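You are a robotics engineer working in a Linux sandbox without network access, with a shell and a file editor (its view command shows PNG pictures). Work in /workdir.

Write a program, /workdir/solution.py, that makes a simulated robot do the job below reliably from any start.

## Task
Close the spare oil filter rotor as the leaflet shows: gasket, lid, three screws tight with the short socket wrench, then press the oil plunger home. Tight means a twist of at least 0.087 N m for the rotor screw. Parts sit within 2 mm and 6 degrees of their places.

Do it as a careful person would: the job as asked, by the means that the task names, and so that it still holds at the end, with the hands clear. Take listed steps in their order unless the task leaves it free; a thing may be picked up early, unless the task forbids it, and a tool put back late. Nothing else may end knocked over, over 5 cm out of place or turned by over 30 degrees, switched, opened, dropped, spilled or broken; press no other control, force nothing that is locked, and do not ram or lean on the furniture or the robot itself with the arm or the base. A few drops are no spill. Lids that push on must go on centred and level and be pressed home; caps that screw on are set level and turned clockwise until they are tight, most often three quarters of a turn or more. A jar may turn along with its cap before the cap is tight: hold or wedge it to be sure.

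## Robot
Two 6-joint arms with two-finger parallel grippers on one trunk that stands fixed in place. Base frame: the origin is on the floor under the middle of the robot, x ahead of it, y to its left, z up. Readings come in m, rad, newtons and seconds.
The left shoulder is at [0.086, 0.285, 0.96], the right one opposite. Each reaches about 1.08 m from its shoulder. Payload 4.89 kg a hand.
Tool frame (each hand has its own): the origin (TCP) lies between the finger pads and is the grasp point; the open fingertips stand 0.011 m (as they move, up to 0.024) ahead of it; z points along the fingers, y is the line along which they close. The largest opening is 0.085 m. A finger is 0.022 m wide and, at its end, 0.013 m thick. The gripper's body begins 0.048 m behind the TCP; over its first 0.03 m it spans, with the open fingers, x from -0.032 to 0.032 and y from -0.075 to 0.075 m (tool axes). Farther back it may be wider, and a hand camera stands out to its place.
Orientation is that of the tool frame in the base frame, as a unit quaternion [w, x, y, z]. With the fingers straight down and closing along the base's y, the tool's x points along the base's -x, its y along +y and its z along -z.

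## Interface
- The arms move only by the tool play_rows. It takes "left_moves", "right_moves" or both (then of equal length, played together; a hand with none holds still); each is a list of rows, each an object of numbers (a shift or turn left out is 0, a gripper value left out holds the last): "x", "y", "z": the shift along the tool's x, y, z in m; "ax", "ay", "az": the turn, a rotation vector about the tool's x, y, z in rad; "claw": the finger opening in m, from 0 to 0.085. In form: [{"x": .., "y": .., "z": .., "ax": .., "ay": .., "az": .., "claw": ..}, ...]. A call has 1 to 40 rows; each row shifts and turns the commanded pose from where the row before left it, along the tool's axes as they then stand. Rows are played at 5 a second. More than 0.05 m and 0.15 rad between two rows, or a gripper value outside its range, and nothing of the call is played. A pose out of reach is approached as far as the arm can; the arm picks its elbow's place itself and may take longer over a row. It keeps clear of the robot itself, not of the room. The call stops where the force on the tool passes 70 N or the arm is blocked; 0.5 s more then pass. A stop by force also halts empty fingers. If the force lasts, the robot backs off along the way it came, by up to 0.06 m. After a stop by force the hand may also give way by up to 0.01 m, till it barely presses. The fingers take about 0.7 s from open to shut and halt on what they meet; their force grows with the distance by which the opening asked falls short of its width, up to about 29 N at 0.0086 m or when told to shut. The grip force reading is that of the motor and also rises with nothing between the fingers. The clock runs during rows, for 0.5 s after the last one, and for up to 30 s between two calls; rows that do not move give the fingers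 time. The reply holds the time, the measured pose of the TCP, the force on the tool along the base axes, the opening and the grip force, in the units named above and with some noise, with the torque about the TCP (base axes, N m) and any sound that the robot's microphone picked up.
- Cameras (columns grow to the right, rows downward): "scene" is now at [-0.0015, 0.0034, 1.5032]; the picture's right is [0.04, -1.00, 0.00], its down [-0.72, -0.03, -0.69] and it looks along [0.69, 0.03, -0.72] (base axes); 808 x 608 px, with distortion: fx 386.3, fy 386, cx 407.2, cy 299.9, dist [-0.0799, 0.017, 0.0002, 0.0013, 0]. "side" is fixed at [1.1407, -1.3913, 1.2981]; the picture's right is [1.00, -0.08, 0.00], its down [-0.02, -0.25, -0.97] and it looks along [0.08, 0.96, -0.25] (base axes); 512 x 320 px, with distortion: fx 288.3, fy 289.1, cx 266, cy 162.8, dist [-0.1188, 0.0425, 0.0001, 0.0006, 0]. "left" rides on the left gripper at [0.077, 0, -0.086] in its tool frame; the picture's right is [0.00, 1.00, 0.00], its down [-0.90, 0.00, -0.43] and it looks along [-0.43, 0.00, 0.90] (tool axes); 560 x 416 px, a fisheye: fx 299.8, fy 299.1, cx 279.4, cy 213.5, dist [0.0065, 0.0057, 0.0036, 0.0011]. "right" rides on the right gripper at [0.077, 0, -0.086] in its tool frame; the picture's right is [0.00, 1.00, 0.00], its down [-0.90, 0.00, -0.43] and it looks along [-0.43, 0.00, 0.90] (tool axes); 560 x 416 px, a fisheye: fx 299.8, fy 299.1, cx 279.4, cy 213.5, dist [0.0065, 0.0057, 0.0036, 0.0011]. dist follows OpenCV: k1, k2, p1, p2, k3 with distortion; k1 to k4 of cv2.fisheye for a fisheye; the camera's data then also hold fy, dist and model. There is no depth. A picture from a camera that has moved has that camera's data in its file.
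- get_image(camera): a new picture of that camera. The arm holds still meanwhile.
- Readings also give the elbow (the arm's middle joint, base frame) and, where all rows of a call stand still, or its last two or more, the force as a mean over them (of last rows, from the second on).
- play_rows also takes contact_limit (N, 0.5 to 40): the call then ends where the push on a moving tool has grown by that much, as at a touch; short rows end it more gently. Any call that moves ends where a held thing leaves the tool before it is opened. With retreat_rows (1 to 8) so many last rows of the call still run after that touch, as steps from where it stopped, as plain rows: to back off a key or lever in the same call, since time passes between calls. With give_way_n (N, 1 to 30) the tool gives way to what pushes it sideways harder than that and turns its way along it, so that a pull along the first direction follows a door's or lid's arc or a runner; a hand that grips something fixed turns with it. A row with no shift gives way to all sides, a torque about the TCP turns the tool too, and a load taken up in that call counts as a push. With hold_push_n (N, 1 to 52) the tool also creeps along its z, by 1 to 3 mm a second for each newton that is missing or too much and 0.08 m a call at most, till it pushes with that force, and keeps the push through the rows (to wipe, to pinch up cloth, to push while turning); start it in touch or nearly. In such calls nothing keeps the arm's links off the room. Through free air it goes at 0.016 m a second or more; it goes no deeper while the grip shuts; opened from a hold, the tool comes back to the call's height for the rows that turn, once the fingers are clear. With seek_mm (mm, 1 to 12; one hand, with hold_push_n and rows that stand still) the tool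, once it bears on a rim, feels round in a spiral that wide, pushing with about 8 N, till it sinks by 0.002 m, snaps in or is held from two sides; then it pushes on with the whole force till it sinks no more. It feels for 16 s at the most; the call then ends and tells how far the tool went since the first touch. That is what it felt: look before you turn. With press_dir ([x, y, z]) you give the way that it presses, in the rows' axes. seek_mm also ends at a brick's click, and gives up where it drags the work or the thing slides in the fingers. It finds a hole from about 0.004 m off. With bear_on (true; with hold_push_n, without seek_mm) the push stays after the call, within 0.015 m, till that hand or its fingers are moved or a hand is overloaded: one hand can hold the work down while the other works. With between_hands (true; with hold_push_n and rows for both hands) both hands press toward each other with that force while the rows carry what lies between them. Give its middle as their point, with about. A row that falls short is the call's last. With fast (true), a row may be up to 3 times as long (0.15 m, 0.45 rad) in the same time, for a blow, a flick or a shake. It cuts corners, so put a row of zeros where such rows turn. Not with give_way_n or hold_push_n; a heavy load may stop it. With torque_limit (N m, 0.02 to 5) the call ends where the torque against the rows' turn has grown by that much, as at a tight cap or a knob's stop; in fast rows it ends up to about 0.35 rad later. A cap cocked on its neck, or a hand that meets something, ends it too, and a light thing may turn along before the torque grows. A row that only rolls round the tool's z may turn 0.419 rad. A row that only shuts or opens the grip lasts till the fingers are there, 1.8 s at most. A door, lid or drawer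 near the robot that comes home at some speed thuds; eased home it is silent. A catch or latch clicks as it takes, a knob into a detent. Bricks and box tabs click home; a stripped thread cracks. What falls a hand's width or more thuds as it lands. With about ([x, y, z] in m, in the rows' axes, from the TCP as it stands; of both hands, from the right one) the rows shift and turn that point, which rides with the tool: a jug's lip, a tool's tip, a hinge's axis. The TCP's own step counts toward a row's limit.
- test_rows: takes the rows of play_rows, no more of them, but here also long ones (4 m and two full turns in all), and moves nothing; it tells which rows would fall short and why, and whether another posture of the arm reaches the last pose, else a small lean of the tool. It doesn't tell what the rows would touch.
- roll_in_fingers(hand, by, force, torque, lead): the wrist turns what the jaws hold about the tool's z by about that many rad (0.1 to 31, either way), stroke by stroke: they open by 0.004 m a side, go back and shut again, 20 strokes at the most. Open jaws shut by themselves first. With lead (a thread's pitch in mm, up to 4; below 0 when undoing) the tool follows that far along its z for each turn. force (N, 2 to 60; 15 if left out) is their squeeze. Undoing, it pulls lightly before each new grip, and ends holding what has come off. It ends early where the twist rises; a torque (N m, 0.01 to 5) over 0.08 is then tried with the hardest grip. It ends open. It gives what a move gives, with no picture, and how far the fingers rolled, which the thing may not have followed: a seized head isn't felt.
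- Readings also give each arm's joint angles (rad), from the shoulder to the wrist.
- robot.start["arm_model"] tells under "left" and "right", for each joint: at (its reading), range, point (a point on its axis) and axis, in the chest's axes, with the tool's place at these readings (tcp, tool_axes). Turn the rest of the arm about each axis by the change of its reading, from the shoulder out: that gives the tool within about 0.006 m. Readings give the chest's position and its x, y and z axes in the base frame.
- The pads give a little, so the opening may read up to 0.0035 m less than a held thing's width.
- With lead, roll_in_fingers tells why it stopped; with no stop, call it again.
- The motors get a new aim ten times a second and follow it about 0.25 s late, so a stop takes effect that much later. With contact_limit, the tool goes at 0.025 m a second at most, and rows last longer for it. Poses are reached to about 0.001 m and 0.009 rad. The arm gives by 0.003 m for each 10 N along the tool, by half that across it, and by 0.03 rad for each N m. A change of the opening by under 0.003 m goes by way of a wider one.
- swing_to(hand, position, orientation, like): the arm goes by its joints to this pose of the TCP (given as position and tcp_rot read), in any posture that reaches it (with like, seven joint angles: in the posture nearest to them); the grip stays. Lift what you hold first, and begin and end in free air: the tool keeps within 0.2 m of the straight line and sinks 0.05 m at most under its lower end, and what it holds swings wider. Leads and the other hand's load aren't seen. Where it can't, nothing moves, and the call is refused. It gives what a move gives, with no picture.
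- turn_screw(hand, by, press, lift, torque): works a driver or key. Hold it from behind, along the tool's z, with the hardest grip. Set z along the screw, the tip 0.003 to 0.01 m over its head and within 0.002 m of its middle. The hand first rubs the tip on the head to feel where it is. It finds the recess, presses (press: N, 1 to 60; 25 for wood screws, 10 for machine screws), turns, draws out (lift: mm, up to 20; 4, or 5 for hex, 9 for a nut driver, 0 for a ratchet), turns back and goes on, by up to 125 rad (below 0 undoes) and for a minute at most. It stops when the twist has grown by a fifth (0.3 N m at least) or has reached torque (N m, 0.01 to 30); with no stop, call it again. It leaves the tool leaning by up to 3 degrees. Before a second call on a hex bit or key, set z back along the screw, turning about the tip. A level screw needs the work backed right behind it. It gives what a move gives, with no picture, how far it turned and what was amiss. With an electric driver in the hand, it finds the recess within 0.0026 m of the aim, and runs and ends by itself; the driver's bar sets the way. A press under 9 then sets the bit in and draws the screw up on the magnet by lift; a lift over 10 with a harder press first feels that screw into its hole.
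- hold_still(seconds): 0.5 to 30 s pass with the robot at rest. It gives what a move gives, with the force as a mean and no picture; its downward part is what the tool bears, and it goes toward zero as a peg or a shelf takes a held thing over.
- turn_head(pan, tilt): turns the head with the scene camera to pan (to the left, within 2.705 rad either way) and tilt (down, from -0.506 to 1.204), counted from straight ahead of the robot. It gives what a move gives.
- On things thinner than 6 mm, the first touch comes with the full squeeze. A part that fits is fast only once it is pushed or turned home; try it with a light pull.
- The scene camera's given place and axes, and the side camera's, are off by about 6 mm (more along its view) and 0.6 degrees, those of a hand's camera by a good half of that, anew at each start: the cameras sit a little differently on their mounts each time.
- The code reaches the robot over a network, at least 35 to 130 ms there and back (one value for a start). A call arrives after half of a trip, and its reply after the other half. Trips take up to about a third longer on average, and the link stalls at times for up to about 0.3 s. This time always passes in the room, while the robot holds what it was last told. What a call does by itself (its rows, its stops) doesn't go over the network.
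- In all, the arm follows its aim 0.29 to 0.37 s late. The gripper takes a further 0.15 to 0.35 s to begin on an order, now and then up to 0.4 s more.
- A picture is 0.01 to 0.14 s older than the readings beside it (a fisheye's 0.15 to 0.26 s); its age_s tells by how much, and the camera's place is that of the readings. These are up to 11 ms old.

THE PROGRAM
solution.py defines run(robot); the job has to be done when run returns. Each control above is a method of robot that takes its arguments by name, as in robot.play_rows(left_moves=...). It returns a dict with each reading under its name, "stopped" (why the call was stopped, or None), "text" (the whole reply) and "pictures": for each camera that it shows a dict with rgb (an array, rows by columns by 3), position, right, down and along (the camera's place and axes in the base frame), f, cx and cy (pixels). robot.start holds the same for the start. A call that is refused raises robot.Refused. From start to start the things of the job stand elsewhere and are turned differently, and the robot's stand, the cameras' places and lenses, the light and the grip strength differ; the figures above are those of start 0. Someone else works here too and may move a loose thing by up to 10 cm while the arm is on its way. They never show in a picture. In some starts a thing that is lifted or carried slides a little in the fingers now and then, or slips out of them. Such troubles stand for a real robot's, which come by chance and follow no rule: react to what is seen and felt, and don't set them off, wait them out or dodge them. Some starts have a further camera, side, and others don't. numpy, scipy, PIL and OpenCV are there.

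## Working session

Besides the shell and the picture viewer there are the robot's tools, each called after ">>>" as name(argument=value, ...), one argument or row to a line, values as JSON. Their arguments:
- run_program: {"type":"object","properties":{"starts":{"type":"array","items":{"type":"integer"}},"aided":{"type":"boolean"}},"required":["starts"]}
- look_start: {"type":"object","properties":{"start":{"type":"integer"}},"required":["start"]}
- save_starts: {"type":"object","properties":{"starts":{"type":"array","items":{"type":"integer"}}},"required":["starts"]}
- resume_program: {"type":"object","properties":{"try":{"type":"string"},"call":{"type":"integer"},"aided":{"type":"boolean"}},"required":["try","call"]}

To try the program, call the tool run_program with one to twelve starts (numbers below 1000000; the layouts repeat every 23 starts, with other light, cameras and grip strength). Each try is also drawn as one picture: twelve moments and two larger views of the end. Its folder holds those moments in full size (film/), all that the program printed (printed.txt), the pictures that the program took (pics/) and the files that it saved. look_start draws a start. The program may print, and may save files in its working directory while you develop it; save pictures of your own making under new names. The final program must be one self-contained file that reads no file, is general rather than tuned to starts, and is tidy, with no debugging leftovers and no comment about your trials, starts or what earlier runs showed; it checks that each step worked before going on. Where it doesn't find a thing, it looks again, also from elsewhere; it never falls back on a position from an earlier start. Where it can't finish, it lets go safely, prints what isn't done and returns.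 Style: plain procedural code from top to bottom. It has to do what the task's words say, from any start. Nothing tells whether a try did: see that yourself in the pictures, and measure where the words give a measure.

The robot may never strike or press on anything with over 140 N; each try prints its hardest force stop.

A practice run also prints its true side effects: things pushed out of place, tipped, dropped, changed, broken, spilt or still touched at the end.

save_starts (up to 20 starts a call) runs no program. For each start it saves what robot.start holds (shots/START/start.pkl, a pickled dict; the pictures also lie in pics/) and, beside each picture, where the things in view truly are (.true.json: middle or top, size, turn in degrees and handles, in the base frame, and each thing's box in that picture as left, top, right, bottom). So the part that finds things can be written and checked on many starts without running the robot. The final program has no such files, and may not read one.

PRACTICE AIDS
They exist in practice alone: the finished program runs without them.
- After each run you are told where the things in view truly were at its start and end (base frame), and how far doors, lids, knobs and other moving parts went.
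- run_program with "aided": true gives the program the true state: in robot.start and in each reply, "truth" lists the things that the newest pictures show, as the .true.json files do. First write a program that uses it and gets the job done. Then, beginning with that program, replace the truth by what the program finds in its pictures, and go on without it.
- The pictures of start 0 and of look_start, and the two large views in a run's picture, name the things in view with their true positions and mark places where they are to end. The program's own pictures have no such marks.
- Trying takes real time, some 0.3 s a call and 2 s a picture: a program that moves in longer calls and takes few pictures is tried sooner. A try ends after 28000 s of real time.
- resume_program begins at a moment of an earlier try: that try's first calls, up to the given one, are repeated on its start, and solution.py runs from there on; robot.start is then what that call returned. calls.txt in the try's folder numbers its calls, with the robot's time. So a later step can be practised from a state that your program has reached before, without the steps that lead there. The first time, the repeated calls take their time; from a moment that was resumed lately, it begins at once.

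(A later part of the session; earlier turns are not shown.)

```bash
cd /workdir; cat src/a_core.py src/b_cam.py src/c_match.py
```

```text
"""Closes the spare oil filter rotor: gasket, lid, three screws, plunger.

All lengths are in m and all places in the base frame unless a name says otherwise.
"""
import itertools

import cv2
import numpy as np
from scipy import fft, ndimage, signal
from scipy.optimize import least_squares
from scipy.spatial.transform import Rotation

HANDS = ("left", "right")
SIDE = {"left": 1.0, "right": -1.0}
OTHER = {"left": "right", "right": "left"}
UP = np.array([0.0, 0.0, 1.0])
DOWN = np.diag([-1.0, 1.0, -1.0])  # the tool's axes with the fingers straight down
CLEAR = 0.935  # the height of the TCP at which a hand and its load pass over all on the bench

state = {}  # the link to the robot, its newest readings and what has been found


class Snag(Exception):
    """A step did not work."""


# ---------------------------------------------------------------- geometry

def turn(vector):
    return Rotation.from_rotvec(vector).as_matrix()


def unit(vector):
    return vector / np.linalg.norm(vector, axis=-1, keepdims=True)


def heading(angle):
    return np.stack([np.cos(angle), np.sin(angle), np.zeros_like(angle)], -1)


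def bearing(vector):
    return np.arctan2(vector[..., 1], vector[..., 0])


def wrap(angle, period=2 * np.pi):
    return (angle + period / 2) % period - period / 2


def gap(a, b):
    """Distance as seen from above."""
    return np.linalg.norm((np.asarray(a) - b)[..., :2], axis=-1)


def at_height(point, z):
    return np.array([point[0], point[1], z])


def swing(a, b):
    """Rotation vector of the shortest turn from direction a to direction b."""
    axis = np.cross(a, b)
    sine = np.linalg.norm(axis)
    return axis * np.arctan2(sine, a @ b) / max(sine, 1e-12)


def rotation_vector(matrix):
    return Rotation.from_matrix(matrix).as_rotvec()


def attitude(yaw, pitch=0.0, roll=0.0):
    """Tool axes: turned by yaw, the fingers pitched away from the camera's side."""
    return turn(UP * yaw) @ turn([roll, -pitch, 0.0]) @ DOWN


def tilted(hand, yaw, angle=np.pi / 4):
    """Tool axes with the fingers swung from straight down toward the other hand."""
    return turn([-SIDE[hand] * angle, 0.0, 0.0]) @ attitude(yaw)


# ---------------------------------------------------------------- arms

def order(control, **arguments):
    reply = getattr(state["robot"], control)(**arguments)
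    state["now"].update(reply)
    return reply


def pose(hand):
    w, x, y, z = state["now"][hand + "_tcp_rot"]
    return np.array(state["now"][hand + "_position"]), Rotation.from_quat([x, y, z, w]).as_matrix()


def opening(hand):
    return state["now"][hand + "_gripper_width"]


def nearest_hand(place):
    return min(HANDS, key=lambda hand: gap(place, state["arms"][hand]["point"][0]))


def arm_heading(hand, position):
    """The direction in which the arm points when its tool is at this place."""
    outward = position - state["arms"][hand]["point"][0]
    return bearing(outward) + SIDE[hand] * np.arcsin(0.134 / np.hypot(*outward[:2]))


def reachable(hand, position, axes):
    """Whether the arm takes this pose with some bend left in its elbow and wrist."""
    model = state["arms"][hand]
    home, limits = np.array(model["at"]), np.array(model["range"])
    pivots, spindles = np.array(model["point"]), np.array(model["axis"])
    goal = position - state["now"]["chest position"]
    angles = home.copy()
    angles[6] = SIDE[hand] * (split(hand, position, axes)[0] - arm_heading(hand, position))
    for _ in range(25):
        steps = turn(spindles * (angles - home)[:, None])
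        frame, shift, lines = np.eye(3), np.zeros(3), []
        for step, pivot, spindle in zip(steps, pivots, spindles):
            lines.append((frame @ spindle, frame @ pivot + shift))
            shift, frame = shift + frame @ (pivot - step @ pivot), frame @ step
        tcp = frame @ model["tcp"] + shift
        miss = np.r_[goal - tcp, rotation_vector(axes @ model["tool_axes"] @ frame.T)]
        if np.abs(miss).max() < 3e-4:
            inside = np.allclose(angles, np.clip(angles, *limits.T))
            return inside and angles[3] > 0.22 and abs(angles[6]) < 2.75
        direction, through = np.array(lines).transpose(1, 0, 2)
        jacobian = np.c_[np.cross(direction, tcp - through), direction].T
        change = np.linalg.lstsq(jacobian, miss, rcond=1e-4)[0]
        angles += change * min(1.0, 0.5 / np.abs(change).max())
    return False


def drawn_in(hand, position, axes):
    """The pose, shifted toward the arm's base if it is just out of reach."""
    inward = unit(at_height(state["arms"][hand]["point"][0] - position, 0.0))
    for distance in np.arange(0.0, 0.15, 0.005):
        if reachable(hand, position + distance * inward, axes):
            return position + distance * inward, axes
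    return position, axes


def split(hand, position, axes):
    """Tool axes as a yaw, within half a turn of the arm's own heading, and a lean."""
    lean, pan = swing(-UP, axes[:, 2]), arm_heading(hand, position)
    return pan + wrap(bearing(-turn(-lean) @ axes[:, 0]) - pan), lean


def poses_between(hand, start, goal, count):
    (yaw0, lean0), (yaw1, lean1) = split(hand, *start), split(hand, *goal)
    return [(start[0] + s * (goal[0] - start[0]),
             turn(lean0 + s * (lean1 - lean0)) @ attitude(yaw0 + s * (yaw1 - yaw0)))
            for s in np.linspace(0, 1, count + 1)]


def row_count(hand, start, goal):
    (yaw0, lean0), (yaw1, lean1) = split(hand, *start), split(hand, *goal)
    angle = abs(yaw1 - yaw0) + np.linalg.norm(lean1 - lean0)
    return int(max(np.linalg.norm(goal[0] - start[0]) / 0.045, angle / 0.14)) + 1


def rows_through(poses):
    rows = []
    for (p0, r0), (p1, r1) in zip(poses, poses[1:]):
        values = np.r_[r0.T @ (p1 - p0), rotation_vector(r0.T @ r1)]
        rows.append(dict(zip(("x", "y", "z", "ax", "ay", "az"), map(float, values))))
    return rows


def play(hand, rows, **limits):
    """Plays rows; returns whether a limit that was asked for ended them."""
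    stopped = order("play_rows", **{hand + "_moves": rows}, **limits)["stopped"]
    if stopped and (not limits or "left the tool" in stopped):
        raise Snag(stopped)
    return bool(stopped)


def move_both(goals, claw=None):
    count = max(row_count(hand, pose(hand), goal) for hand, goal in goals.items())
    moves = {}
    for hand, goal in goals.items():
        moves[hand + "_moves"] = rows_through(poses_between(hand, pose(hand), goal, count)) + [{}]
        if claw is not None and hand not in state["held"]:
            moves[hand + "_moves"][0]["claw"] = claw
    for first in range(0, count + 1, 40):
        reply = order("play_rows", **{key: rows[first:first + 40] for key, rows in moves.items()})
        if reply["stopped"]:
            raise Snag(reply["stopped"])


def move(hand, position, axes, claw=None):
    move_both({hand: (position, axes)}, claw)


def settle(hand, position, axes, lever=np.zeros(3), tolerance=0.0005):
    """Moves to a pose and corrects it till the tool's point at the lever is in its place."""
    move(hand, position, axes)
    for trim in range(4):
        here, frame = pose(hand)
        miss = position + axes @ lever - here - frame @ lever
        if np.all(np.abs(miss @ axes) < np.add(tolerance, 0.0001 * trim)):
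            break
        play(hand, rows_through([(here, frame), (here + 0.7 * miss, frame)]))
    note("settle", trim, miss * 1e3, rotation_vector(axes @ frame.T) * 1e3, quiet=True)  #D


def feel(hand, way, step, force):
    """Moves by this vector in short steps; returns whether a touch ended the move."""
    here, frame = pose(hand)
    count = int(np.clip(np.linalg.norm(way) / step, 1, 38))
    path = [(here + share * way, frame) for share in np.linspace(0, 1, count + 1)]
    return play(hand, rows_through(path) + [{}], contact_limit=force)


def withdraw(hand, height=CLEAR):
    """Backs the hand out along its fingers, up to this height."""
    move(hand, *raised(hand, *pose(hand), height))


def back_off(hand, distance=0.035):
    position, axes = pose(hand)
    move(hand, position - distance * axes[:, 2], axes)


def raised(hand, position, axes, height):
    return drawn_in(hand, position - axes[:, 2] * max(height - position[2], 0.0) / max(-axes[2, 2], 0.5), axes)


def parked(hand):
    return np.array([0.62, 0.42 * SIDE[hand], 1.0]), DOWN


def travel(hand, position, axes, claw=None, height=CLEAR):
    """Goes up, across at this height and down along the fingers, with the other hand out of the way."""
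    for each, level in ((OTHER[hand], CLEAR), (hand, height)):
        if pose(each)[0][2] < raised(each, *pose(each), level)[0][2] - 0.005:
            withdraw(each, level)
    move_both({hand: raised(hand, position, axes, height), OTHER[hand]: parked(OTHER[hand])}, claw)
    move(hand, position, axes)


# ---------------------------------------------------------------- cameras

TABLE = 0.74


def fingertips(width):
    """How far the fingertips stand ahead of the TCP at this opening."""
    return np.interp(width, [0.019, 0.04, 0.06, 0.074, 0.085], [0.024, 0.0224, 0.0192, 0.0154, 0.011])


def hand_boxes(width):
    """One side of the hand as boxes (low corner, high corner) in tool axes, from the fingertip back."""
    tip, half = fingertips(width), width / 2
    return np.array([((-0.011, half, tip - 0.038), (0.011, half + 0.013, tip)),
                     ((-0.014, half, tip - 0.05), (0.014, half + 0.022, tip - 0.032)),
                     ((-0.014, half, tip - 0.065), (0.014, half + 0.036, tip - 0.043)),
                     ((-0.02, 0.0, -0.09), (0.02, 0.072, tip - 0.068)),
                     ((-0.038, 0.0, -0.16), (0.038, 0.038, -0.048)),
                     ((0.0, 0.0, -0.13), (0.105, 0.03, -0.07)),
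                     ((-0.068, 0.0, -0.13), (0.0, 0.025, -0.082))])


def lattice(*ranges):
    return np.stack(np.meshgrid(*ranges, indexing="ij"), -1)


def camera(view):
    """Place and axes of a view's camera, with the measured error of its mount taken out."""
    mount = state["mount"][view["hand"]]
    return view["position"] + view["frame"] @ mount[:3], view["frame"] @ turn(mount[3:])


def project(view, points):
    eye, frame = camera(view)
    ray = (points - eye) @ frame
    off_axis = np.maximum(np.hypot(ray[..., 0], ray[..., 1]), 1e-9)
    angle = np.arctan2(off_axis, ray[..., 2])
    bent = angle * np.polyval(np.r_[view["dist"][::-1], 1.0], angle ** 2)
    return ray[..., :2] * (bent / off_axis)[..., None] * [view["f"], view["fy"]] + [view["cx"], view["cy"]]


def pixels(view, places):
    """Colours at these pixel places; NaN where the picture shows nothing of use."""
    table = places.reshape(-1, places.shape[-2], 2).astype(np.float32)
    colours = cv2.remap(view["colour"], table, None, cv2.INTER_LINEAR, borderValue=(np.nan,) * 3)
    return colours.reshape(*places.shape[:-1], 3)


def colours(view, points):
    return pixels(view, project(view, points))


def blank_out(view, hand):
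    """Hides the part of a view that this hand's fingers cover."""
    position, axes = pose(hand)
    margin = 0.001 if state["mount"][hand].any() else 0.004
    for box in hand_boxes(opening(hand))[:4]:
        corners = lattice(*(box + [[-margin], [margin]]).T).reshape(-1, 3)
        for side in (1, -1):
            outline = np.clip(project(view, position + (corners * [1, side, 1]) @ axes.T), -999, 999)
            cv2.fillConvexPoly(view["colour"], cv2.convexHull(outline.astype(np.int32)), (np.nan,) * 3)


def look(hand):
    """A picture from this hand: its own fingers are blanked and the bench's colour is 1, 1, 1."""
    view = dict(order("get_image", camera=hand)["pictures"][hand], hand=hand)
    left, _, right = np.linalg.svd(np.stack([view["right"], view["down"], view["along"]], 1))
    view.update(frame=left @ right, colour=view["rgb"].astype(np.float32) + 4.0)
    blank_out(view, hand)
    bench = lattice(np.arange(0.63, 0.86, 0.005), np.arange(-0.45, 0.42, 0.005), [TABLE])[:, :, 0]
    view["colour"] /= np.nanmedian(colours(view, bench), (0, 1))
    return view


def silhouette(view, backdrop):
    """A view in which all that differs from an earlier one from nearly the same place is bright."""
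    now, before = np.log(view["colour"]), np.log(backdrop["colour"])
    before = np.nan_to_num(before + np.nanmedian(now - before, (0, 1)))
    least, most = ndimage.minimum_filter(before, (5, 5, 1)), ndimage.maximum_filter(before, (5, 5, 1))
    change = np.linalg.norm(now - np.clip(now, least, most), axis=-1, keepdims=True)
    return dict(view, colour=np.exp(np.tanh((change / 0.22) ** 2)).repeat(3, -1))


def tints(colour):
    """Lightness, redness and blueness as logarithms; all three are 0 for the bench."""
    red, green, blue = np.moveaxis(np.log(colour), -1, 0)
    return green, red - green, blue - green


def without_wood(view):
    """A view with the wooden and brass things blanked, whose shaded sides look like dark parts."""
    _, red, blue = tints(cv2.blur(view["colour"], (3, 3)))
    return dict(view, colour=np.where((red - blue > 0.35)[..., None], np.float32(np.nan), view["colour"]))


# ---------------------------------------------------------------- finding a part's pose

FACE = 0.792  # height of the rotor's sealing face
DRUM_FOOT = 0.775  # below this height the rotor is only a slim stalk
LID_TOP = FACE + 0.0045  # height of the fitted lid's flange
BLOCK_FLOOR, BLOCK_TOP = 0.744, 0.78  # heights of the hole in the wrench's block
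BOLT_CIRCLE = 0.028
THIRDS = np.arange(3) * 2 * np.pi / 3
DISCS, SMALL = ("gasket", "lid"), ("screw", "plunger")
LIGHT, RED, BLUE, CONTRAST = np.eye(4)
LUMA = LIGHT + 0.3 * RED + 0.1 * BLUE


def rod(radius, low, high=None, middle=(0.0, 0.0), ink=255):
    """Rim points of a cylinder along a part's z; with no ink it is a hole."""
    rim = radius * heading(np.linspace(0, 2 * np.pi, 48, endpoint=False)) + [*middle[:2], 0.0]
    return np.r_[rim + UP * low, rim + UP * (low if high is None else high)], ink


def bolt_holes(radius, z, ink=255):
    return [rod(radius, z, middle=BOLT_CIRCLE * heading(angle), ink=ink) for angle in THIRDS]


def bar(radius, length, middle):
    """Rim points of a cylinder along a part's x."""
    return rod(radius, -length / 2, length / 2)[0][:, ::-1] + middle, 255


SCREW_HEAD = [rod(0.005, 0.0087, 0.0102), rod(0.0042, 0.0102, 0.0155)]
SCREW_SHANK = [rod(0.0024, 0.0002, 0.0087)]
SCREW_TOP = [rod(0.004, 0.0157, ink=0)]
GASKET = [rod(0.037, 0.0, 0.0015), rod(0.0207, 0.0008, ink=0)]
PLUNGER = [rod(0.0045, 0.0, 0.01), rod(0.0073, 0.01, 0.022)]
PLUNGER_SHEEN = [rod(0.0035, 0.0005, 0.01), rod(0.006, 0.0105, 0.0215)]
PLUNGER_SEAL = [bar(0.0008, 0.008, (0.0, 0.003, 0.0045))]  # the upper side of its black ring
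WRENCH = [rod(0.0068, 0.0, 0.029), rod(0.004, 0.029, 0.116),
          bar(0.004, 0.1, 0.121 * UP), rod(0.0055, 0.115, 0.126)]

# A look is a list of layers: the tint in which a shape stands out (None: either way) and the shape.
LOOKS = {
    "hole": [(-LUMA, [rod(0.0024, 0.0)])],
    "rotor": [(-LUMA, bolt_holes(0.0024, 0.0)), (None, [rod(0.0204, 0.0)])],
    "gasket": [(None, GASKET), (None, bolt_holes(0.0035, 0.001)),
               (-RED, GASKET), (RED, bolt_holes(0.0035, 0.001))],
    "gasket outline": [(None, GASKET), (-RED, GASKET)],
    "lid": [(-LUMA, bolt_holes(0.00275, 0.0082)), (None, [rod(0.0367, 0.006, 0.008)]),
            (-BLUE, [rod(0.0367, 0.005, 0.008)])],
    "lid outline": [(None, bolt_holes(0.00275, 0.005)), (None, [rod(0.0367, 0.005, 0.007)]),
                    (-BLUE, [rod(0.0367, 0.005, 0.008)])],
    "screw": [(2 * RED - LIGHT, SCREW_HEAD), (-LUMA, SCREW_HEAD + SCREW_TOP),
              (None, SCREW_HEAD + SCREW_SHANK + SCREW_TOP)],
    "screw outline": [(2 * RED + CONTRAST, SCREW_HEAD + SCREW_SHANK), (None, SCREW_HEAD + SCREW_SHANK)],
    "stray screw": [(BLUE - LIGHT, SCREW_HEAD)],
    "plunger": [(LUMA, [rod(0.0072, 0.0215)]), (-LUMA, [rod(0.0025, 0.022)]), (None, PLUNGER)],
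    "plunger outline": [(None, PLUNGER), (LUMA, PLUNGER_SHEEN), (-LUMA, PLUNGER_SEAL)],
    "wrench": [(None, WRENCH[2:]), (LUMA, WRENCH[2:]), (None, [rod(0.004, 0.05, 0.116)]),
               (None, [rod(0.0051, 0.1253)])],
    "wrench outline": [(None, WRENCH), (LUMA, WRENCH)],
    "block": [(-LUMA, [rod(0.0075, 0.0)])],
    "wrench hub": [(None, [rod(0.0051, 0.1253)])],
}


def slopes(image, blur):
    """The gradient of a picture as complex numbers."""
    smooth = cv2.GaussianBlur(image, (0, 0), blur)
    gradient = np.dstack([cv2.Sobel(smooth, -1, 0, 1), cv2.Sobel(smooth, -1, 1, 0)]) / 8
    gradient[np.isnan(gradient)] = 0.0
    return gradient.view(np.complex64)[..., 0]


def either_way(edge):
    """Doubles the angles of a gradient, so that light on dark equals dark on light."""
    return edge ** 2 / (np.abs(edge) + 1e-12)


def match(views, layers, poses, span, grain, plane=np.eye(3)):
    """Fits a part's outlines to the edges in these views.

    Each pose (origin, axes) is tried at all shifts in the plane up to span, in steps of grain.
    Returns the best origin and axes and how well they fit, from 0 to about 1.
    """
    centre = np.mean([origin + axes @ layers[0][1][0][0].mean(0) for origin, axes in poses], 0)
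    scores, slack = 0.0, int(span / grain) + 1
    for view in views:
        eye = (camera(view)[0] - centre) @ plane

        def shadow(points):
            rays = (points - centre) @ plane - eye
            return (eye - rays * eye[2] / rays[:, 2:])[:, :2] / grain

        drawings = [[[(shadow(origin + points @ axes.T), ink) for points, ink in shape]
                     for _, shape in layers] for origin, axes in poses]
        corners = np.vstack([rim for drawing in drawings for shape in drawing for rim, _ in shape])
        low, high = np.floor(corners.min(0)) - 5, np.ceil(corners.max(0)) + 5
        patch = lattice(*(np.arange(a - slack, b + slack) * grain for a, b in zip(low, high)), [0.0])
        light, red, blue = tints(colours(view, centre + patch[:, :, 0] @ plane.T))
        usual = np.nanmedian(light) if np.isfinite(light).any() else 0.0
        tint = np.dstack([light, red, blue, np.abs(light - usual)]).astype(np.float32)
        pixel = np.linalg.norm(eye) / view["f"] / grain
        size, fields = [fft.next_fast_len(count) for count in tint.shape[:2]], []
        for weights, _ in layers:
            edge = float(pixel) * slopes(tint @ np.float32(LUMA if weights is None else weights), 0.5 * pixel)
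            edge /= np.abs(edge) ** 0.7 * 0.3 ** 0.3 + 0.015
            fields.append(fft.fft2(either_way(edge) if weights is None else edge, size))
        tried = []
        for drawing in drawings:
            total = 0.0
            for (weights, _), shape, field in zip(layers, drawing, fields):
                canvas = np.zeros((high - low).astype(int), np.uint8)
                for rim, ink in shape:
                    outline = cv2.convexHull(np.rint(16 * (rim - low)[:, ::-1]).astype(np.int32))
                    cv2.fillConvexPoly(canvas, outline, ink, cv2.LINE_AA, 4)
                edge = slopes(canvas.astype(np.float32), 1.0)
                edge *= 1 / (np.abs(edge).sum() + 1e-6)
                total += field * fft.fft2(either_way(edge) if weights is None else edge, size).conj()
            tried.append(fft.ifft2(total).real[:2 * slack + 1, :2 * slack + 1])
        scores += np.array(tried) / (len(views) * len(layers))
    best, *peak = np.unravel_index(scores.argmax(), scores.shape)
    crest = np.maximum(scores[best] - 0.97 * scores.max(), 0.0) + 1e-12
    crest *= gap(lattice(*map(np.arange, crest.shape)), peak) < 4
    shift = (np.array(ndimage.center_of_mass(crest)) - slack) * grain
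    return poses[best][0] + plane @ [*shift, 0.0], poses[best][1], float(scores.max())


def spun(origin, axes, half_range, step):
    """The same pose turned about the upright by several angles."""
    return [(origin, turn(UP * angle) @ axes) for angle in np.arange(-half_range, half_range + 1e-9, step)]


def polish(views, layers, origin, axes, steps, grain):
    """Improves a pose by trying these steps, each a lift and a turn, either way."""
    pivot = layers[0][1][0][0].mean(0)
    for _ in range(12):
        tried = [(sign * lift * UP, turn(sign * twist) @ axes) for lift, twist in steps for sign in (1, -1)]
        poses = [(origin, axes)] + [(origin + lift + (axes - turned) @ pivot, turned) for lift, turned in tried]
        origin, axes, score = match(views, layers, poses, 8 * grain, grain)
        if axes is poses[0][1]:
            break
    return origin, axes, score


def fit_disc(views, kind, place, span, axes=np.eye(3), half_range=np.pi / 3):
    """Pose of a level part with three bolt holes."""
    origin, axes, _ = match(views, LOOKS[kind], spun(place, axes, half_range, 0.07), span, 0.0006)
    origin, axes, _ = match(views, LOOKS[kind], spun(origin, axes, 0.06, 0.015), 0.0015, 0.0003)
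    return match(views, LOOKS[kind], spun(origin, axes, 0.012, 0.004), 0.001, 0.0002)


def holes_of(origin, axes):
    return origin + BOLT_CIRCLE * heading(THIRDS) @ axes.T


def calibrate(close_views, far_views, place):
    """Finds the rotor's pose and the errors of both cameras' mounts from the bolt holes."""
    def adopt(values):
        state["mount"] = dict(zip(HANDS, values[:12].reshape(2, 6)))
        return at_height(values[12:14], FACE), turn(UP * values[14])

    def misses(values):
        holes = holes_of(*adopt(values))
        errors = [project(view, holes[index]) - seen for view, index, seen in sightings]
        return np.concatenate(errors + [values[:12] * 20])

    rough = [match([view], LOOKS["rotor"], spun(place, np.eye(3), np.pi / 3, 0.07), 0.014, 0.0006)
             for view in close_views]
    angle = np.angle(sum(score * np.exp(3j * bearing(axes[:, 0])) for _, axes, score in rough)) / 3
    values = np.r_[np.zeros(12), place[:2], angle]
    expected = [holes_of(origin, turn(UP * angle)) for origin, _, _ in rough]
    for span in (0.002, 0.003, 0.0012):
        sightings = []
        for view, holes in zip(close_views + far_views, expected):
            for index, hole in enumerate(holes):
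                found, _, score = match([view], LOOKS["hole"], [(hole, np.eye(3))], span, 0.0001)
                if score > 0.45:
                    sightings.append((view, index, project(view, found)))
        fit = least_squares(misses, values, x_scale=0.001, loss="cauchy", f_scale=0.4)
        values = fit.x
        expected = [holes_of(*adopt(values))] * len(close_views + far_views)
    note("calibrate", len(sightings), np.sqrt(np.mean(fit.fun[:-12] ** 2)), quiet=True)  #D
    if len(sightings) < 15 or np.median(np.abs(fit.fun)) > 0.5:
        raise Snag("the rotor's holes were not seen clearly")
    return adopt(values)
```

```bash
cd /workdir; cat src/d_find.py
```

```text
# ---------------------------------------------------------------- the bench from above

CELL = 0.002
BENCH = lattice(np.arange(0.55, 1.06, CELL), np.arange(-0.62, 0.56, CELL), [0.0])[:, :, 0]

# What gives a thing away from afar: its height, its tint, and the bands in and around it.
HINTS = {
    "rotor": (0.748, lambda light, red, blue: red < -0.15, (0.04, 0.054), (0.08, 0.09)),
    "gasket": (0.75, lambda light, red, blue: red < -0.15, (0.023, 0.035), (0.04, 0.046)),
    "lid": (0.748, lambda light, red, blue: blue < -0.3 - red, (0.0, 0.034), (0.04, 0.046)),
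    "screw": (0.749, lambda light, red, blue: 2 * red - light, (0.0, 0.005), (0.006, 0.01)),
    "plunger": (0.761, lambda light, red, blue: light + blue, (0.002, 0.007), (0.008, 0.012)),
    "plunger outline": (0.752, lambda light, red, blue: light + red + blue, (0.0, 0.007), (0.011, 0.015)),
    "wrench": (0.785, lambda light, red, blue: red > 0.2, (0.0, 0.02), (0.05, 0.06)),
}


def from_above(views, z):
    """The tints that each view shows at this height over each cell of the bench."""
    return tints(np.array([colours(view, BENCH + UP * z) for view in views]))


def band_mean(images, valid, band):
    """The mean of each picture over a ring round each cell, and how much of that ring was seen."""
    reach = np.arange(-int(band[1] / CELL), int(band[1] / CELL) + 1) * CELL
    radius = np.linalg.norm(lattice(reach, reach), axis=-1)
    ring = np.float32((radius >= band[0]) & (radius <= band[1]))[None]
    total, cover = (signal.fftconvolve(np.float32(np.where(valid, part, 0.0)), ring / ring.sum(), "same", (1, 2))
                    for part in (images, 1.0))
    return total / np.maximum(cover, 0.3), cover


def candidates(kind, views, allowed, count):
    """The places in the allowed cells that look most like this kind of thing."""
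    z, tint, inner, outer = HINTS[kind]
    light, red, blue = from_above(views, z)
    (inside, cover), (around, cover_around) = (
        band_mean(tint(light, red, blue), np.isfinite(light), band) for band in (inner, outer))
    seen = (cover > 0.6) & (cover_around > 0.3)
    score, votes = (seen * np.tanh(2 * (inside - around))).sum(0), seen.sum(0) + 0.5
    score = np.where(allowed, score / votes, 0.0)
    peaks = (score == ndimage.maximum_filter(score, 7)) & (score > 0.05)
    return BENCH[peaks][np.argsort(-score[peaks])[:count]]


def leaflet_heights(views):
    """Heights of the standing leaflets, from the long bright edge at their foot."""
    light, red, _ = from_above(views, TABLE + 0.002)
    behind, before = np.roll(light, -2, 1), np.roll(light, 2, 1)
    rising = (behind - before > 0.15) & (behind > 0.12) & (np.abs(np.roll(red, -2, 1)) < 0.16)
    edge = rising.sum(0) >= np.clip(np.isfinite(light).sum(0) / 2, 1, 2)
    feet = np.zeros_like(edge)
    for slant in range(-10, 11):
        line = cv2.line(np.zeros((21, 71), np.float32), (0, 10 - slant), (70, 10 + slant), 1 / 71)
        feet |= cv2.filter2D(np.float32(edge), -1, line, borderType=cv2.BORDER_CONSTANT) > 0.6
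    feet &= BENCH[..., 0] > 0.75
    depth = np.cumsum(np.maximum.accumulate(ndimage.maximum_filter(feet, (1, 21)), 0), 0) * CELL
    return TABLE + np.minimum(2.1 * ndimage.grey_closing(depth, (1, 45)), 0.28)


def fixture_heights(views):
    """Heights of the wooden, dark and blue things, carved from their outlines in all views."""
    heights, standing = np.full(BENCH.shape[:2], TABLE), True
    for z in np.arange(TABLE + 0.003, 0.87, 0.006):
        light, red, blue = from_above(views, z)
        solid = (red - blue > 0.3) | (blue > 0.15) | (light < -0.9) | (light > 0.3) & (blue < -0.1)
        seen = np.isfinite(light).sum(0)
        standing = standing & ndimage.binary_closing(solid.sum(0) > 0.75 * seen, np.ones((3, 3)))
        heights[standing] = z + 0.003
    return ndimage.grey_opening(heights, 4)


def rectangle_round(cells):
    """The cells of the smallest rectangle round these cells, and its corners."""
    corners = cv2.boxPoints(cv2.minAreaRect(np.argwhere(cells)[:, ::-1].astype(np.float32)))
    return cv2.fillConvexPoly(np.zeros(cells.shape), np.rint(corners).astype(np.int32), 1.0), corners


def rotor_heights(views):
    """Heights of the rotor, of the green plate under it and of that plate's bolts."""
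    light, red, _ = from_above(views, 0.748)
    distance = gap(BENCH, state["rotor"][0])
    green = ((red < -0.15).sum(0) > 0.5 * np.isfinite(light).sum(0)) & (distance < 0.082)
    plate, corners = rectangle_round(green | (distance < 0.05))
    for corner in corners.mean(0) + 0.8 * (corners - corners.mean(0)):
        cv2.circle(plate, np.rint(corner).astype(int), 3, 1.5, -1)
    return np.where(distance < 0.0395, FACE + 0.0015, TABLE + 0.008 * plate)


def stand_heights(views, gasket):
    """Heights of the pale wooden stand that the gasket lies on."""
    light, red, blue = from_above(views, gasket["origin"][2])
    distance = gap(BENCH, gasket["origin"])
    pale = ((light > 0.15) & (red > 0.0) & (blue < -0.1)).sum(0) > 0.6 * np.isfinite(light).sum(0)
    stand = pale & (distance < 0.058) | (distance < 0.02)
    return TABLE + (gasket["origin"][2] - TABLE) * rectangle_round(stand)[0]


def height_under(points):
    cells = np.rint((points - BENCH[0, 0])[..., :2] / CELL).astype(int)
    cells = np.clip(cells, 0, np.array(BENCH.shape[:2]) - 1)
    return state["heights"][cells[..., 0], cells[..., 1]]


def free_spot(hands):
    """The place with the most bare bench round it, in easy reach of these hands and away from the edges."""
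    offset = BENCH - state["rotor"][0]
    bare = (state["heights"] == TABLE) & (np.abs(offset[..., :2] - [0.02, -0.08]) < [0.11, 0.32]).all(-1)
    for part in state["parts"]:
        bare &= gap(BENCH, middle(part)) > (0.012 if part["kind"] in SMALL else 0.045)
    room = ndimage.distance_transform_edt(bare) * CELL
    for hand in hands:
        room *= gap(BENCH, state["arms"][hand]["point"][0]) < 0.83
    return at_height(BENCH.reshape(-1, 3)[room.argmax()], TABLE)


def in_sight(eye, point):
    ray = point + np.linspace(0.006, 0.15, 40)[:, None] * unit(eye - point)
    return (ray[:, 2] > height_under(ray) - 0.004).all()


def best_views(views, point, count):
    """The nearest views that show this point."""
    useful = [view for view in views if in_sight(camera(view)[0], point)
              and np.isfinite(colours(view, point + 0.006 * heading(THIRDS)[None])).mean() > 0.5]
    return sorted(useful, key=lambda view: np.linalg.norm(camera(view)[0] - point))[:count]


# ---------------------------------------------------------------- the loose parts

# The true solids, and the tilts in degrees at which each kind may come to rest.
SOLIDS = {
    "gasket": [rod(0.037, 0.0, 0.0015)],
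    "lid": [rod(0.0197, 0.0, 0.005), rod(0.0367, 0.005, 0.008), rod(0.018, 0.008, 0.011),
            rod(0.0102, 0.011, 0.0235)],
    "screw": [rod(0.0025, 0.0, 0.0085), rod(0.0052, 0.0085, 0.0102), rod(0.0042, 0.0102, 0.0157)],
    "plunger": PLUNGER,
    "wrench": WRENCH,
}
TILTS = {"gasket": (0,), "lid": (0, 180), "screw": (0, 71, 100), "plunger": (0, 30, 90), "wrench": (0, 90)}
# How to look for each kind: the spins of an upright one, the span and the grain of the shifts,
# the least fit that counts, and by how much a tilted one has to fit better.
SEARCHES = {
    "gasket": (np.arange(30) * 0.07, 0.012, 0.0006, 0.25, 0.0),
    "lid": (np.arange(30) * 0.07, 0.012, 0.0006, 0.25, 0.0),
    "screw": ((0.0,), 0.005, 0.0004, 0.3, 0.04),
    "plunger": ((0.0,), 0.008, 0.0004, 0.28, 0.03),
    "wrench": (np.arange(24) * np.pi / 24, 0.08, 0.0016, 0.17, 0.2),
}
LEAST_FIT = {kind: row[3] for kind, row in SEARCHES.items()}
# Where each kind shows its colour (a radius and a height), and the least and the most of its three tints.
COLOURS = {
    "gasket": (0.032, 0.001, (-9, -9, -9), (9, -0.1, 9)),
    "lid": (0.032, 0.007, (-9, -0.1, -9), (9, 9, -0.1)),
    "screw": (0.0015, 0.012, (-1.5, 0.022, -0.1), (0.45, 0.2, 0.1)),
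    "plunger": (0.0015, 0.016, (-0.5, -0.12, -0.1), (9, 0.15, 0.3)),
    "wrench": (0.0015, 0.121, (-0.7, -0.12, -0.12), (9, 0.15, 0.3)),
}


def rims(kind):
    return np.vstack([rim for rim, _ in SOLIDS[kind]])


def length(kind):
    return rims(kind)[:, 2].max()


def resting(kind, place, level, axes):
    """The pose of a part that rests on this level with its middle over this place."""
    return at_height(place - axes[:, 2] * length(kind) / 2, level - (rims(kind) @ axes[2]).min()), axes


def tipped(tilt, direction):
    return turn(UP * direction) @ turn([np.radians(tilt), 0.0, 0.0])


def middle(part):
    return part["origin"] + part["axes"][:, 2] * length(part["kind"]) / 2


def surface(part):
    """Points all over a part."""
    points = []
    for rim, _ in SOLIDS[part["kind"]]:
        low, high = rim[:48:2], rim[48::2]
        shares = np.linspace(0, 1, int(np.linalg.norm(high[0] - low[0]) / 0.004) + 2)
        points += [low + share * (high - low) for share in shares]
        points += [high + share * (high.mean(0) - high) for share in (0.15, 0.3, 0.45, 0.7)]
    return part["origin"] + np.vstack(points) @ part["axes"].T


def fallen(part):
    return part["axes"][2, 2] < 0.5


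def fitted(kind):
    return [part for part in state["parts"] if part["kind"] == kind and part.get("fitted")]


def misses_at(part):
    """The closing directions of the grips that failed where this part is."""
    return [closing for place, closing in state["misses"] if gap(place, middle(part)) < 0.008]


def promise(part):
    """How likely a find is to be real."""
    return part["fit"] + believable(part) - 0.06 * len(misses_at(part))


def beyond_doubt(part):
    return promise(part) > 1 + 1.45 * LEAST_FIT[part["kind"]]


def levels_at(kind, place, tilt):
    """The heights on which a part may rest at this place."""
    if kind == "wrench":
        if "block" in state and gap(place, state["block"][0]) > 0.05:
            return (TABLE,)
        return (TABLE,) if tilt else (BLOCK_FLOOR, BLOCK_TOP)
    if gap(place, state["rotor"][0]) < 0.037:
        return (FACE if kind == "gasket" else FACE - 0.002,)
    if kind == "gasket":
        return TABLE, TABLE + 0.012
    ground = height_under(place + 0.005 * heading(np.arange(8) * np.pi / 4)).max()
    return (TABLE, 0.748) if ground > 0.745 else (TABLE,)


def refined(views, layers, origin, axes, may_lean):
    """The pose of a large part made exact; it is taken to lean only where that fits clearly better."""
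    level = leaning = origin, axes, 0.0
    for size in (1.0, 0.3):
        spin = [(0.0, 0.03 * size * UP)]
        lean = [(0.003 * size, 0.0 * UP)] + [(0.0, 0.07 * size * way) for way in np.eye(3)[:2]]
        level = polish(views, layers, *level[:2], spin, 0.0005)
        if may_lean:
            leaning = polish(views, layers, *leaning[:2], spin + lean, 0.0005)
    note("lean?", round(level[2], 3), round(leaning[2], 3), round(leaning[1][2, 2], 4), quiet=True)  #D
    return max(level, (*leaning[:2], leaning[2] / 1.06), key=lambda pose: pose[2])


def locate(kind, views, place, tilts):
    """The part of this kind near this place, in the pose that fits the views best."""
    spins, span, grain, least, handicap = SEARCHES[kind]
    parts = []
    for tilt in tilts:
        ways = np.linspace(0, 2 * np.pi, max(16, 2 * len(spins)), endpoint=False) if tilt % 180 else spins
        for level in levels_at(kind, place, tilt):
            poses = [resting(kind, place, level, tipped(tilt, way)) for way in ways]
            layers = look_of(dict(kind=kind, axes=poses[0][1]))
            origin, axes, fit = match(views, layers, poses, span, grain)
            if kind not in SMALL and fit > 0.7 * least:
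                origin, axes, fit = refined(views, layers, origin, axes, kind in DISCS or tilt)
            parts.append(dict(kind=kind, origin=origin, axes=axes, fit=fit - handicap * (tilt > 0), views=views))
    return max(parts, key=lambda part: part["fit"])


def look_of(part):
    return LOOKS["stray screw" if "stray" in part else part["kind"] + " outline" * bool(fallen(part))]


def mean_tints(views, centre, radius, axes=np.eye(3)):
    """The usual tints of a ring in these views; zero if none of them shows it."""
    ring = centre + radius * heading(np.arange(12) * np.pi / 6) @ axes.T
    seen = np.vstack([colours(view, ring[None]) for view in views])
    return np.zeros(3) if np.isnan(seen).all() else np.nanmedian(tints(seen), (1, 2))


def believable(part):
    """Whether a part fits its pictures well and has the right colours in and around it."""
    kind, origin, axes = part["kind"], part["origin"], part["axes"]
    radius, z, least, most = COLOURS[kind]
    inside = mean_tints(part["views"], origin + z * axes[:, 2], radius, axes if kind in DISCS else np.eye(3))
    part["inside"] = inside  #D
    plain_screw = kind == "screw" and part["fit"] > 0.5
    if part["fit"] < LEAST_FIT[kind] or not (plain_screw or (least < inside).all() and (inside < most).all()):
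        return False
    if kind not in SMALL or "stray" in part:
        return True
    light, red, blue = mean_tints(part["views"], middle(part), 0.011)
    ground, distance = height_under(middle(part)), gap(middle(part), state["rotor"][0])
    if kind == "screw" and ground > TABLE and 0.036 < distance < 0.08:
        return distance < 0.052 or inside[0] < -0.45  # the bolts in the plate's corners are paler than a screw
    return light > -0.8 and red - blue < 0.35 and (ground < TABLE + 0.01 or origin[2] > TABLE + 0.02)


def strays(views):
    """What may be screws that have fallen over on the fitted lid."""
    for angle in np.arange(12) * np.pi / 6:
        place = at_height(state["rotor"][0], LID_TOP) + 0.026 * heading(angle)
        close = best_views(views, place + 0.008 * UP, 4)
        if len(close) >= 2:
            poses = [resting("screw", place, LID_TOP, tipped(71 * (k > 0), k * np.pi / 6)) for k in range(13)]
            origin, axes, fit = match(close, LOOKS["stray screw"], poses, 0.007, 0.0004)
            yield dict(kind="screw", origin=origin, axes=axes, fit=fit - 0.15, views=close, stray=True)


def gaskets_on_edge(views):
    """What may be a gasket that leans steeply against the rotor."""
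    for angle in np.arange(12) * np.pi / 6:
        place = state["rotor"][0] + 0.048 * heading(angle)
        close = best_views(views, place, 4)
        if len(close) >= 2:
            poses = [resting("gasket", place, 0.746, tipped(tilt, angle + aside))
                     for tilt in (48, 60, 72) for aside in np.pi / 2 + np.array([-0.17, 0.0, 0.17])]
            origin, axes, fit = match(close, LOOKS["gasket outline"], poses, 0.012, 0.0008)
            note("on edge", origin, axes[:, 2], fit, quiet=True)  #D
            if fit > 0.7 * LEAST_FIT["gasket"]:
                origin, axes, fit = refined(close, LOOKS["gasket outline"], origin, axes, True)
                yield dict(kind="gasket", origin=origin, axes=axes, fit=fit - 0.1, views=close)


def likely_parts(kind, views, tilts, near=None):
    """What may be parts of a kind that are not known yet, the clearest first."""
    rotor, parts = state["rotor"][0], []
    allowed = gap(BENCH, rotor) > 0.042
    if near is not None:
        allowed &= gap(BENCH, near) < 0.14
    for part in state["parts"]:
        allowed &= gap(BENCH, middle(part)) > (0.039 if part["kind"] in DISCS else 0.009)
    if kind in SMALL:
        parts += strays(views) if kind == "screw" and fitted("lid") else []
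        allowed &= state["heights"] < TABLE + 0.01
        places = list(candidates(kind, views, allowed, 30))
        if kind == "plunger" and 90 in tilts:
            places += list(candidates("plunger outline", views, allowed, 12))
        views = [without_wood(view) for view in views]
    elif kind in DISCS:
        places = list(candidates(kind, views, allowed, 3))
        if kind in state["last seen"]:
            places += list(rotor + 0.014 * heading(np.arange(4) * np.pi / 2))
            parts += gaskets_on_edge(views) if kind == "gasket" else []
    else:
        places = [near] if near is not None else BENCH[50:160:55, 110:520:55].reshape(-1, 3)
    for place in places:
        close = best_views(views, at_height(place, max(height_under(place), 0.755)), 4)
        if len(close) >= 2:
            parts.append(locate(kind, close, place, tilts))
            note("candidate", kind, parts[-1]["origin"], parts[-1]["axes"][2, 2], parts[-1]["fit"], believable(parts[-1]), quiet=True)  #D
    distinct = []
    for part in sorted(parts, key=promise, reverse=True):
        others = distinct + [other for other in state["parts"] if other["kind"] not in DISCS]
        if all(gap(middle(part), middle(other)) > 0.008 for other in others):
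            distinct.append(part)
    return distinct


def find(kind, views, count, tilts=(0,), near=None):
    return [part for part in likely_parts(kind, views, tilts, near)[:count] if believable(part)]


def survey():
    """Pictures of the whole bench from both hands."""
    views = []
    for hand in HANDS:
        withdraw(hand)
    for x, left_y, right_y, yaw in ((0.7, 0.1, -0.36, 0.0), (0.7, 0.32, -0.13, 0.0),
                                    (0.83, 0.3, -0.1, 1.57), (0.83, 0.1, -0.3, 1.57)):
        move_both({hand: (np.array([x, y, CLEAR]), attitude(SIDE[hand] * yaw))
                   for hand, y in zip(HANDS, (left_y, right_y))}, claw=0.0)
        views += [look(hand) for hand in HANDS]
    return views


def views_around(place):
    """Pictures of a place from three sides, taken from above everything."""
    hand, views = nearest_hand(place), []
    for yaw in (1.4, 0.0, -1.4):
        axes = attitude(arm_heading(hand, place) + yaw)
        travel(hand, *drawn_in(hand, at_height(place - 0.035 * axes[:, 0], CLEAR), axes), claw=0.0)
        views.append(look(hand))
    return views


def views_of_rotor(hand, place):
    """Close pictures of the rotor from five sides."""
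    views, outward = [], bearing(place - state["arms"][hand]["point"][0])
    travel(hand, *drawn_in(hand, at_height(place + [-0.04, 0.04 * SIDE[hand], 0.0], CLEAR), DOWN), claw=0.0)
    for yaw, pitch, roll, ahead in ((0.0, 0.5, 0.0, (0.03, 0.0, 0.1)), (1.2, 0.0, 0.0, (0.035, 0.0, 0.05)),
                                    (0.0, 0.0, 0.35, (0.04, 0.0, 0.06)), (-1.2, 0.0, 0.0, (0.035, 0.0, 0.05)),
                                    (0.0, -0.15, 0.0, (0.05, 0.02, 0.08))):
        axes = attitude(yaw + outward / 2, pitch, roll * SIDE[hand])
        move(hand, *drawn_in(hand, place - axes @ ahead, axes))
        views.append(look(hand))
    return views


def find_near(kind, place):
    """Looks at a place from close by; a part that shows off to one side gets a second look."""
    found = find(kind, views_around(place), 1, TILTS[kind], place)
    if found and gap(middle(found[0]), place) > 0.05:
        place = middle(found[0])
        return find(kind, views_around(place), 1, TILTS[kind], place) or found
    return found


def places_to_look(kind, near):
    """First a likely place, then the best guesses from a new survey, then all round the rotor's drum."""
    if near is not None:
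        yield near
    yield from map(middle, likely_parts(kind, survey(), TILTS[kind])[:3])
    if kind in SMALL:
        yield from state["rotor"][0] + 0.1 * heading(np.arange(5) * 2 * np.pi / 5 + np.pi)


def search(kind, near=None):
    """Looks for a part that is not known till it has a clear find, or else takes the best one."""
    found = []
    for place in places_to_look(kind, near):
        found = sorted(found + find_near(kind, place), key=promise, reverse=True)
        if found and beyond_doubt(found[0]):
            break
    if not found:
        raise Snag(f"no {kind} was found")
    note("search", kind, found[0]["origin"], found[0]["axes"][:, 2], found[0]["fit"], "stray" in found[0])  #D
    state["parts"].append(found[0])
    return found[0]


def wrench_in_block(views):
    for place in candidates("wrench", views, True, 3):
        for wrench in find("wrench", views_around(place), 1, near=place):
            return wrench
    raise Snag("the wrench was not found")


def study_bench():
    """Finds the rotor, the fixtures and the loose parts."""
    views = survey()
    places = candidates("rotor", views, BENCH[..., 0] < 0.86, 1)
    if not len(places):
        raise Snag("the rotor was not found")
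    place = at_height(places[0], FACE)
    close = [view for hand in HANDS for view in views_of_rotor(hand, place)]
    state["heights"] = np.full(BENCH.shape[:2], TABLE)
    state["rotor"] = calibrate(close, best_views(views, place, 4), place)
    state["parts"] = []
    for kind in DISCS:
        state["parts"] += find(kind, views + close, 1)
    state["parts"].append(wrench_in_block(views))
    state["block"] = state["parts"][-1]["origin"], state["parts"][-1]["axes"]
    fixtures = fixture_heights(views + close[::5])
    fixtures[gap(BENCH, state["rotor"][0]) < 0.06] = TABLE
    for part in state["parts"]:
        if part["kind"] == "lid":
            fixtures[gap(BENCH, part["origin"]) < 0.044] = TABLE
        if part["kind"] == "gasket":
            near = gap(BENCH, part["origin"]) < 0.058
            fixtures[near] = stand_heights(views, part)[near]
    state["heights"] = np.maximum.reduce([leaflet_heights(views), fixtures, rotor_heights(views)])
    state["parts"] += find("plunger", views + close, 1, (0, 30))
    state["parts"] += find("screw", views + close, 3)
```

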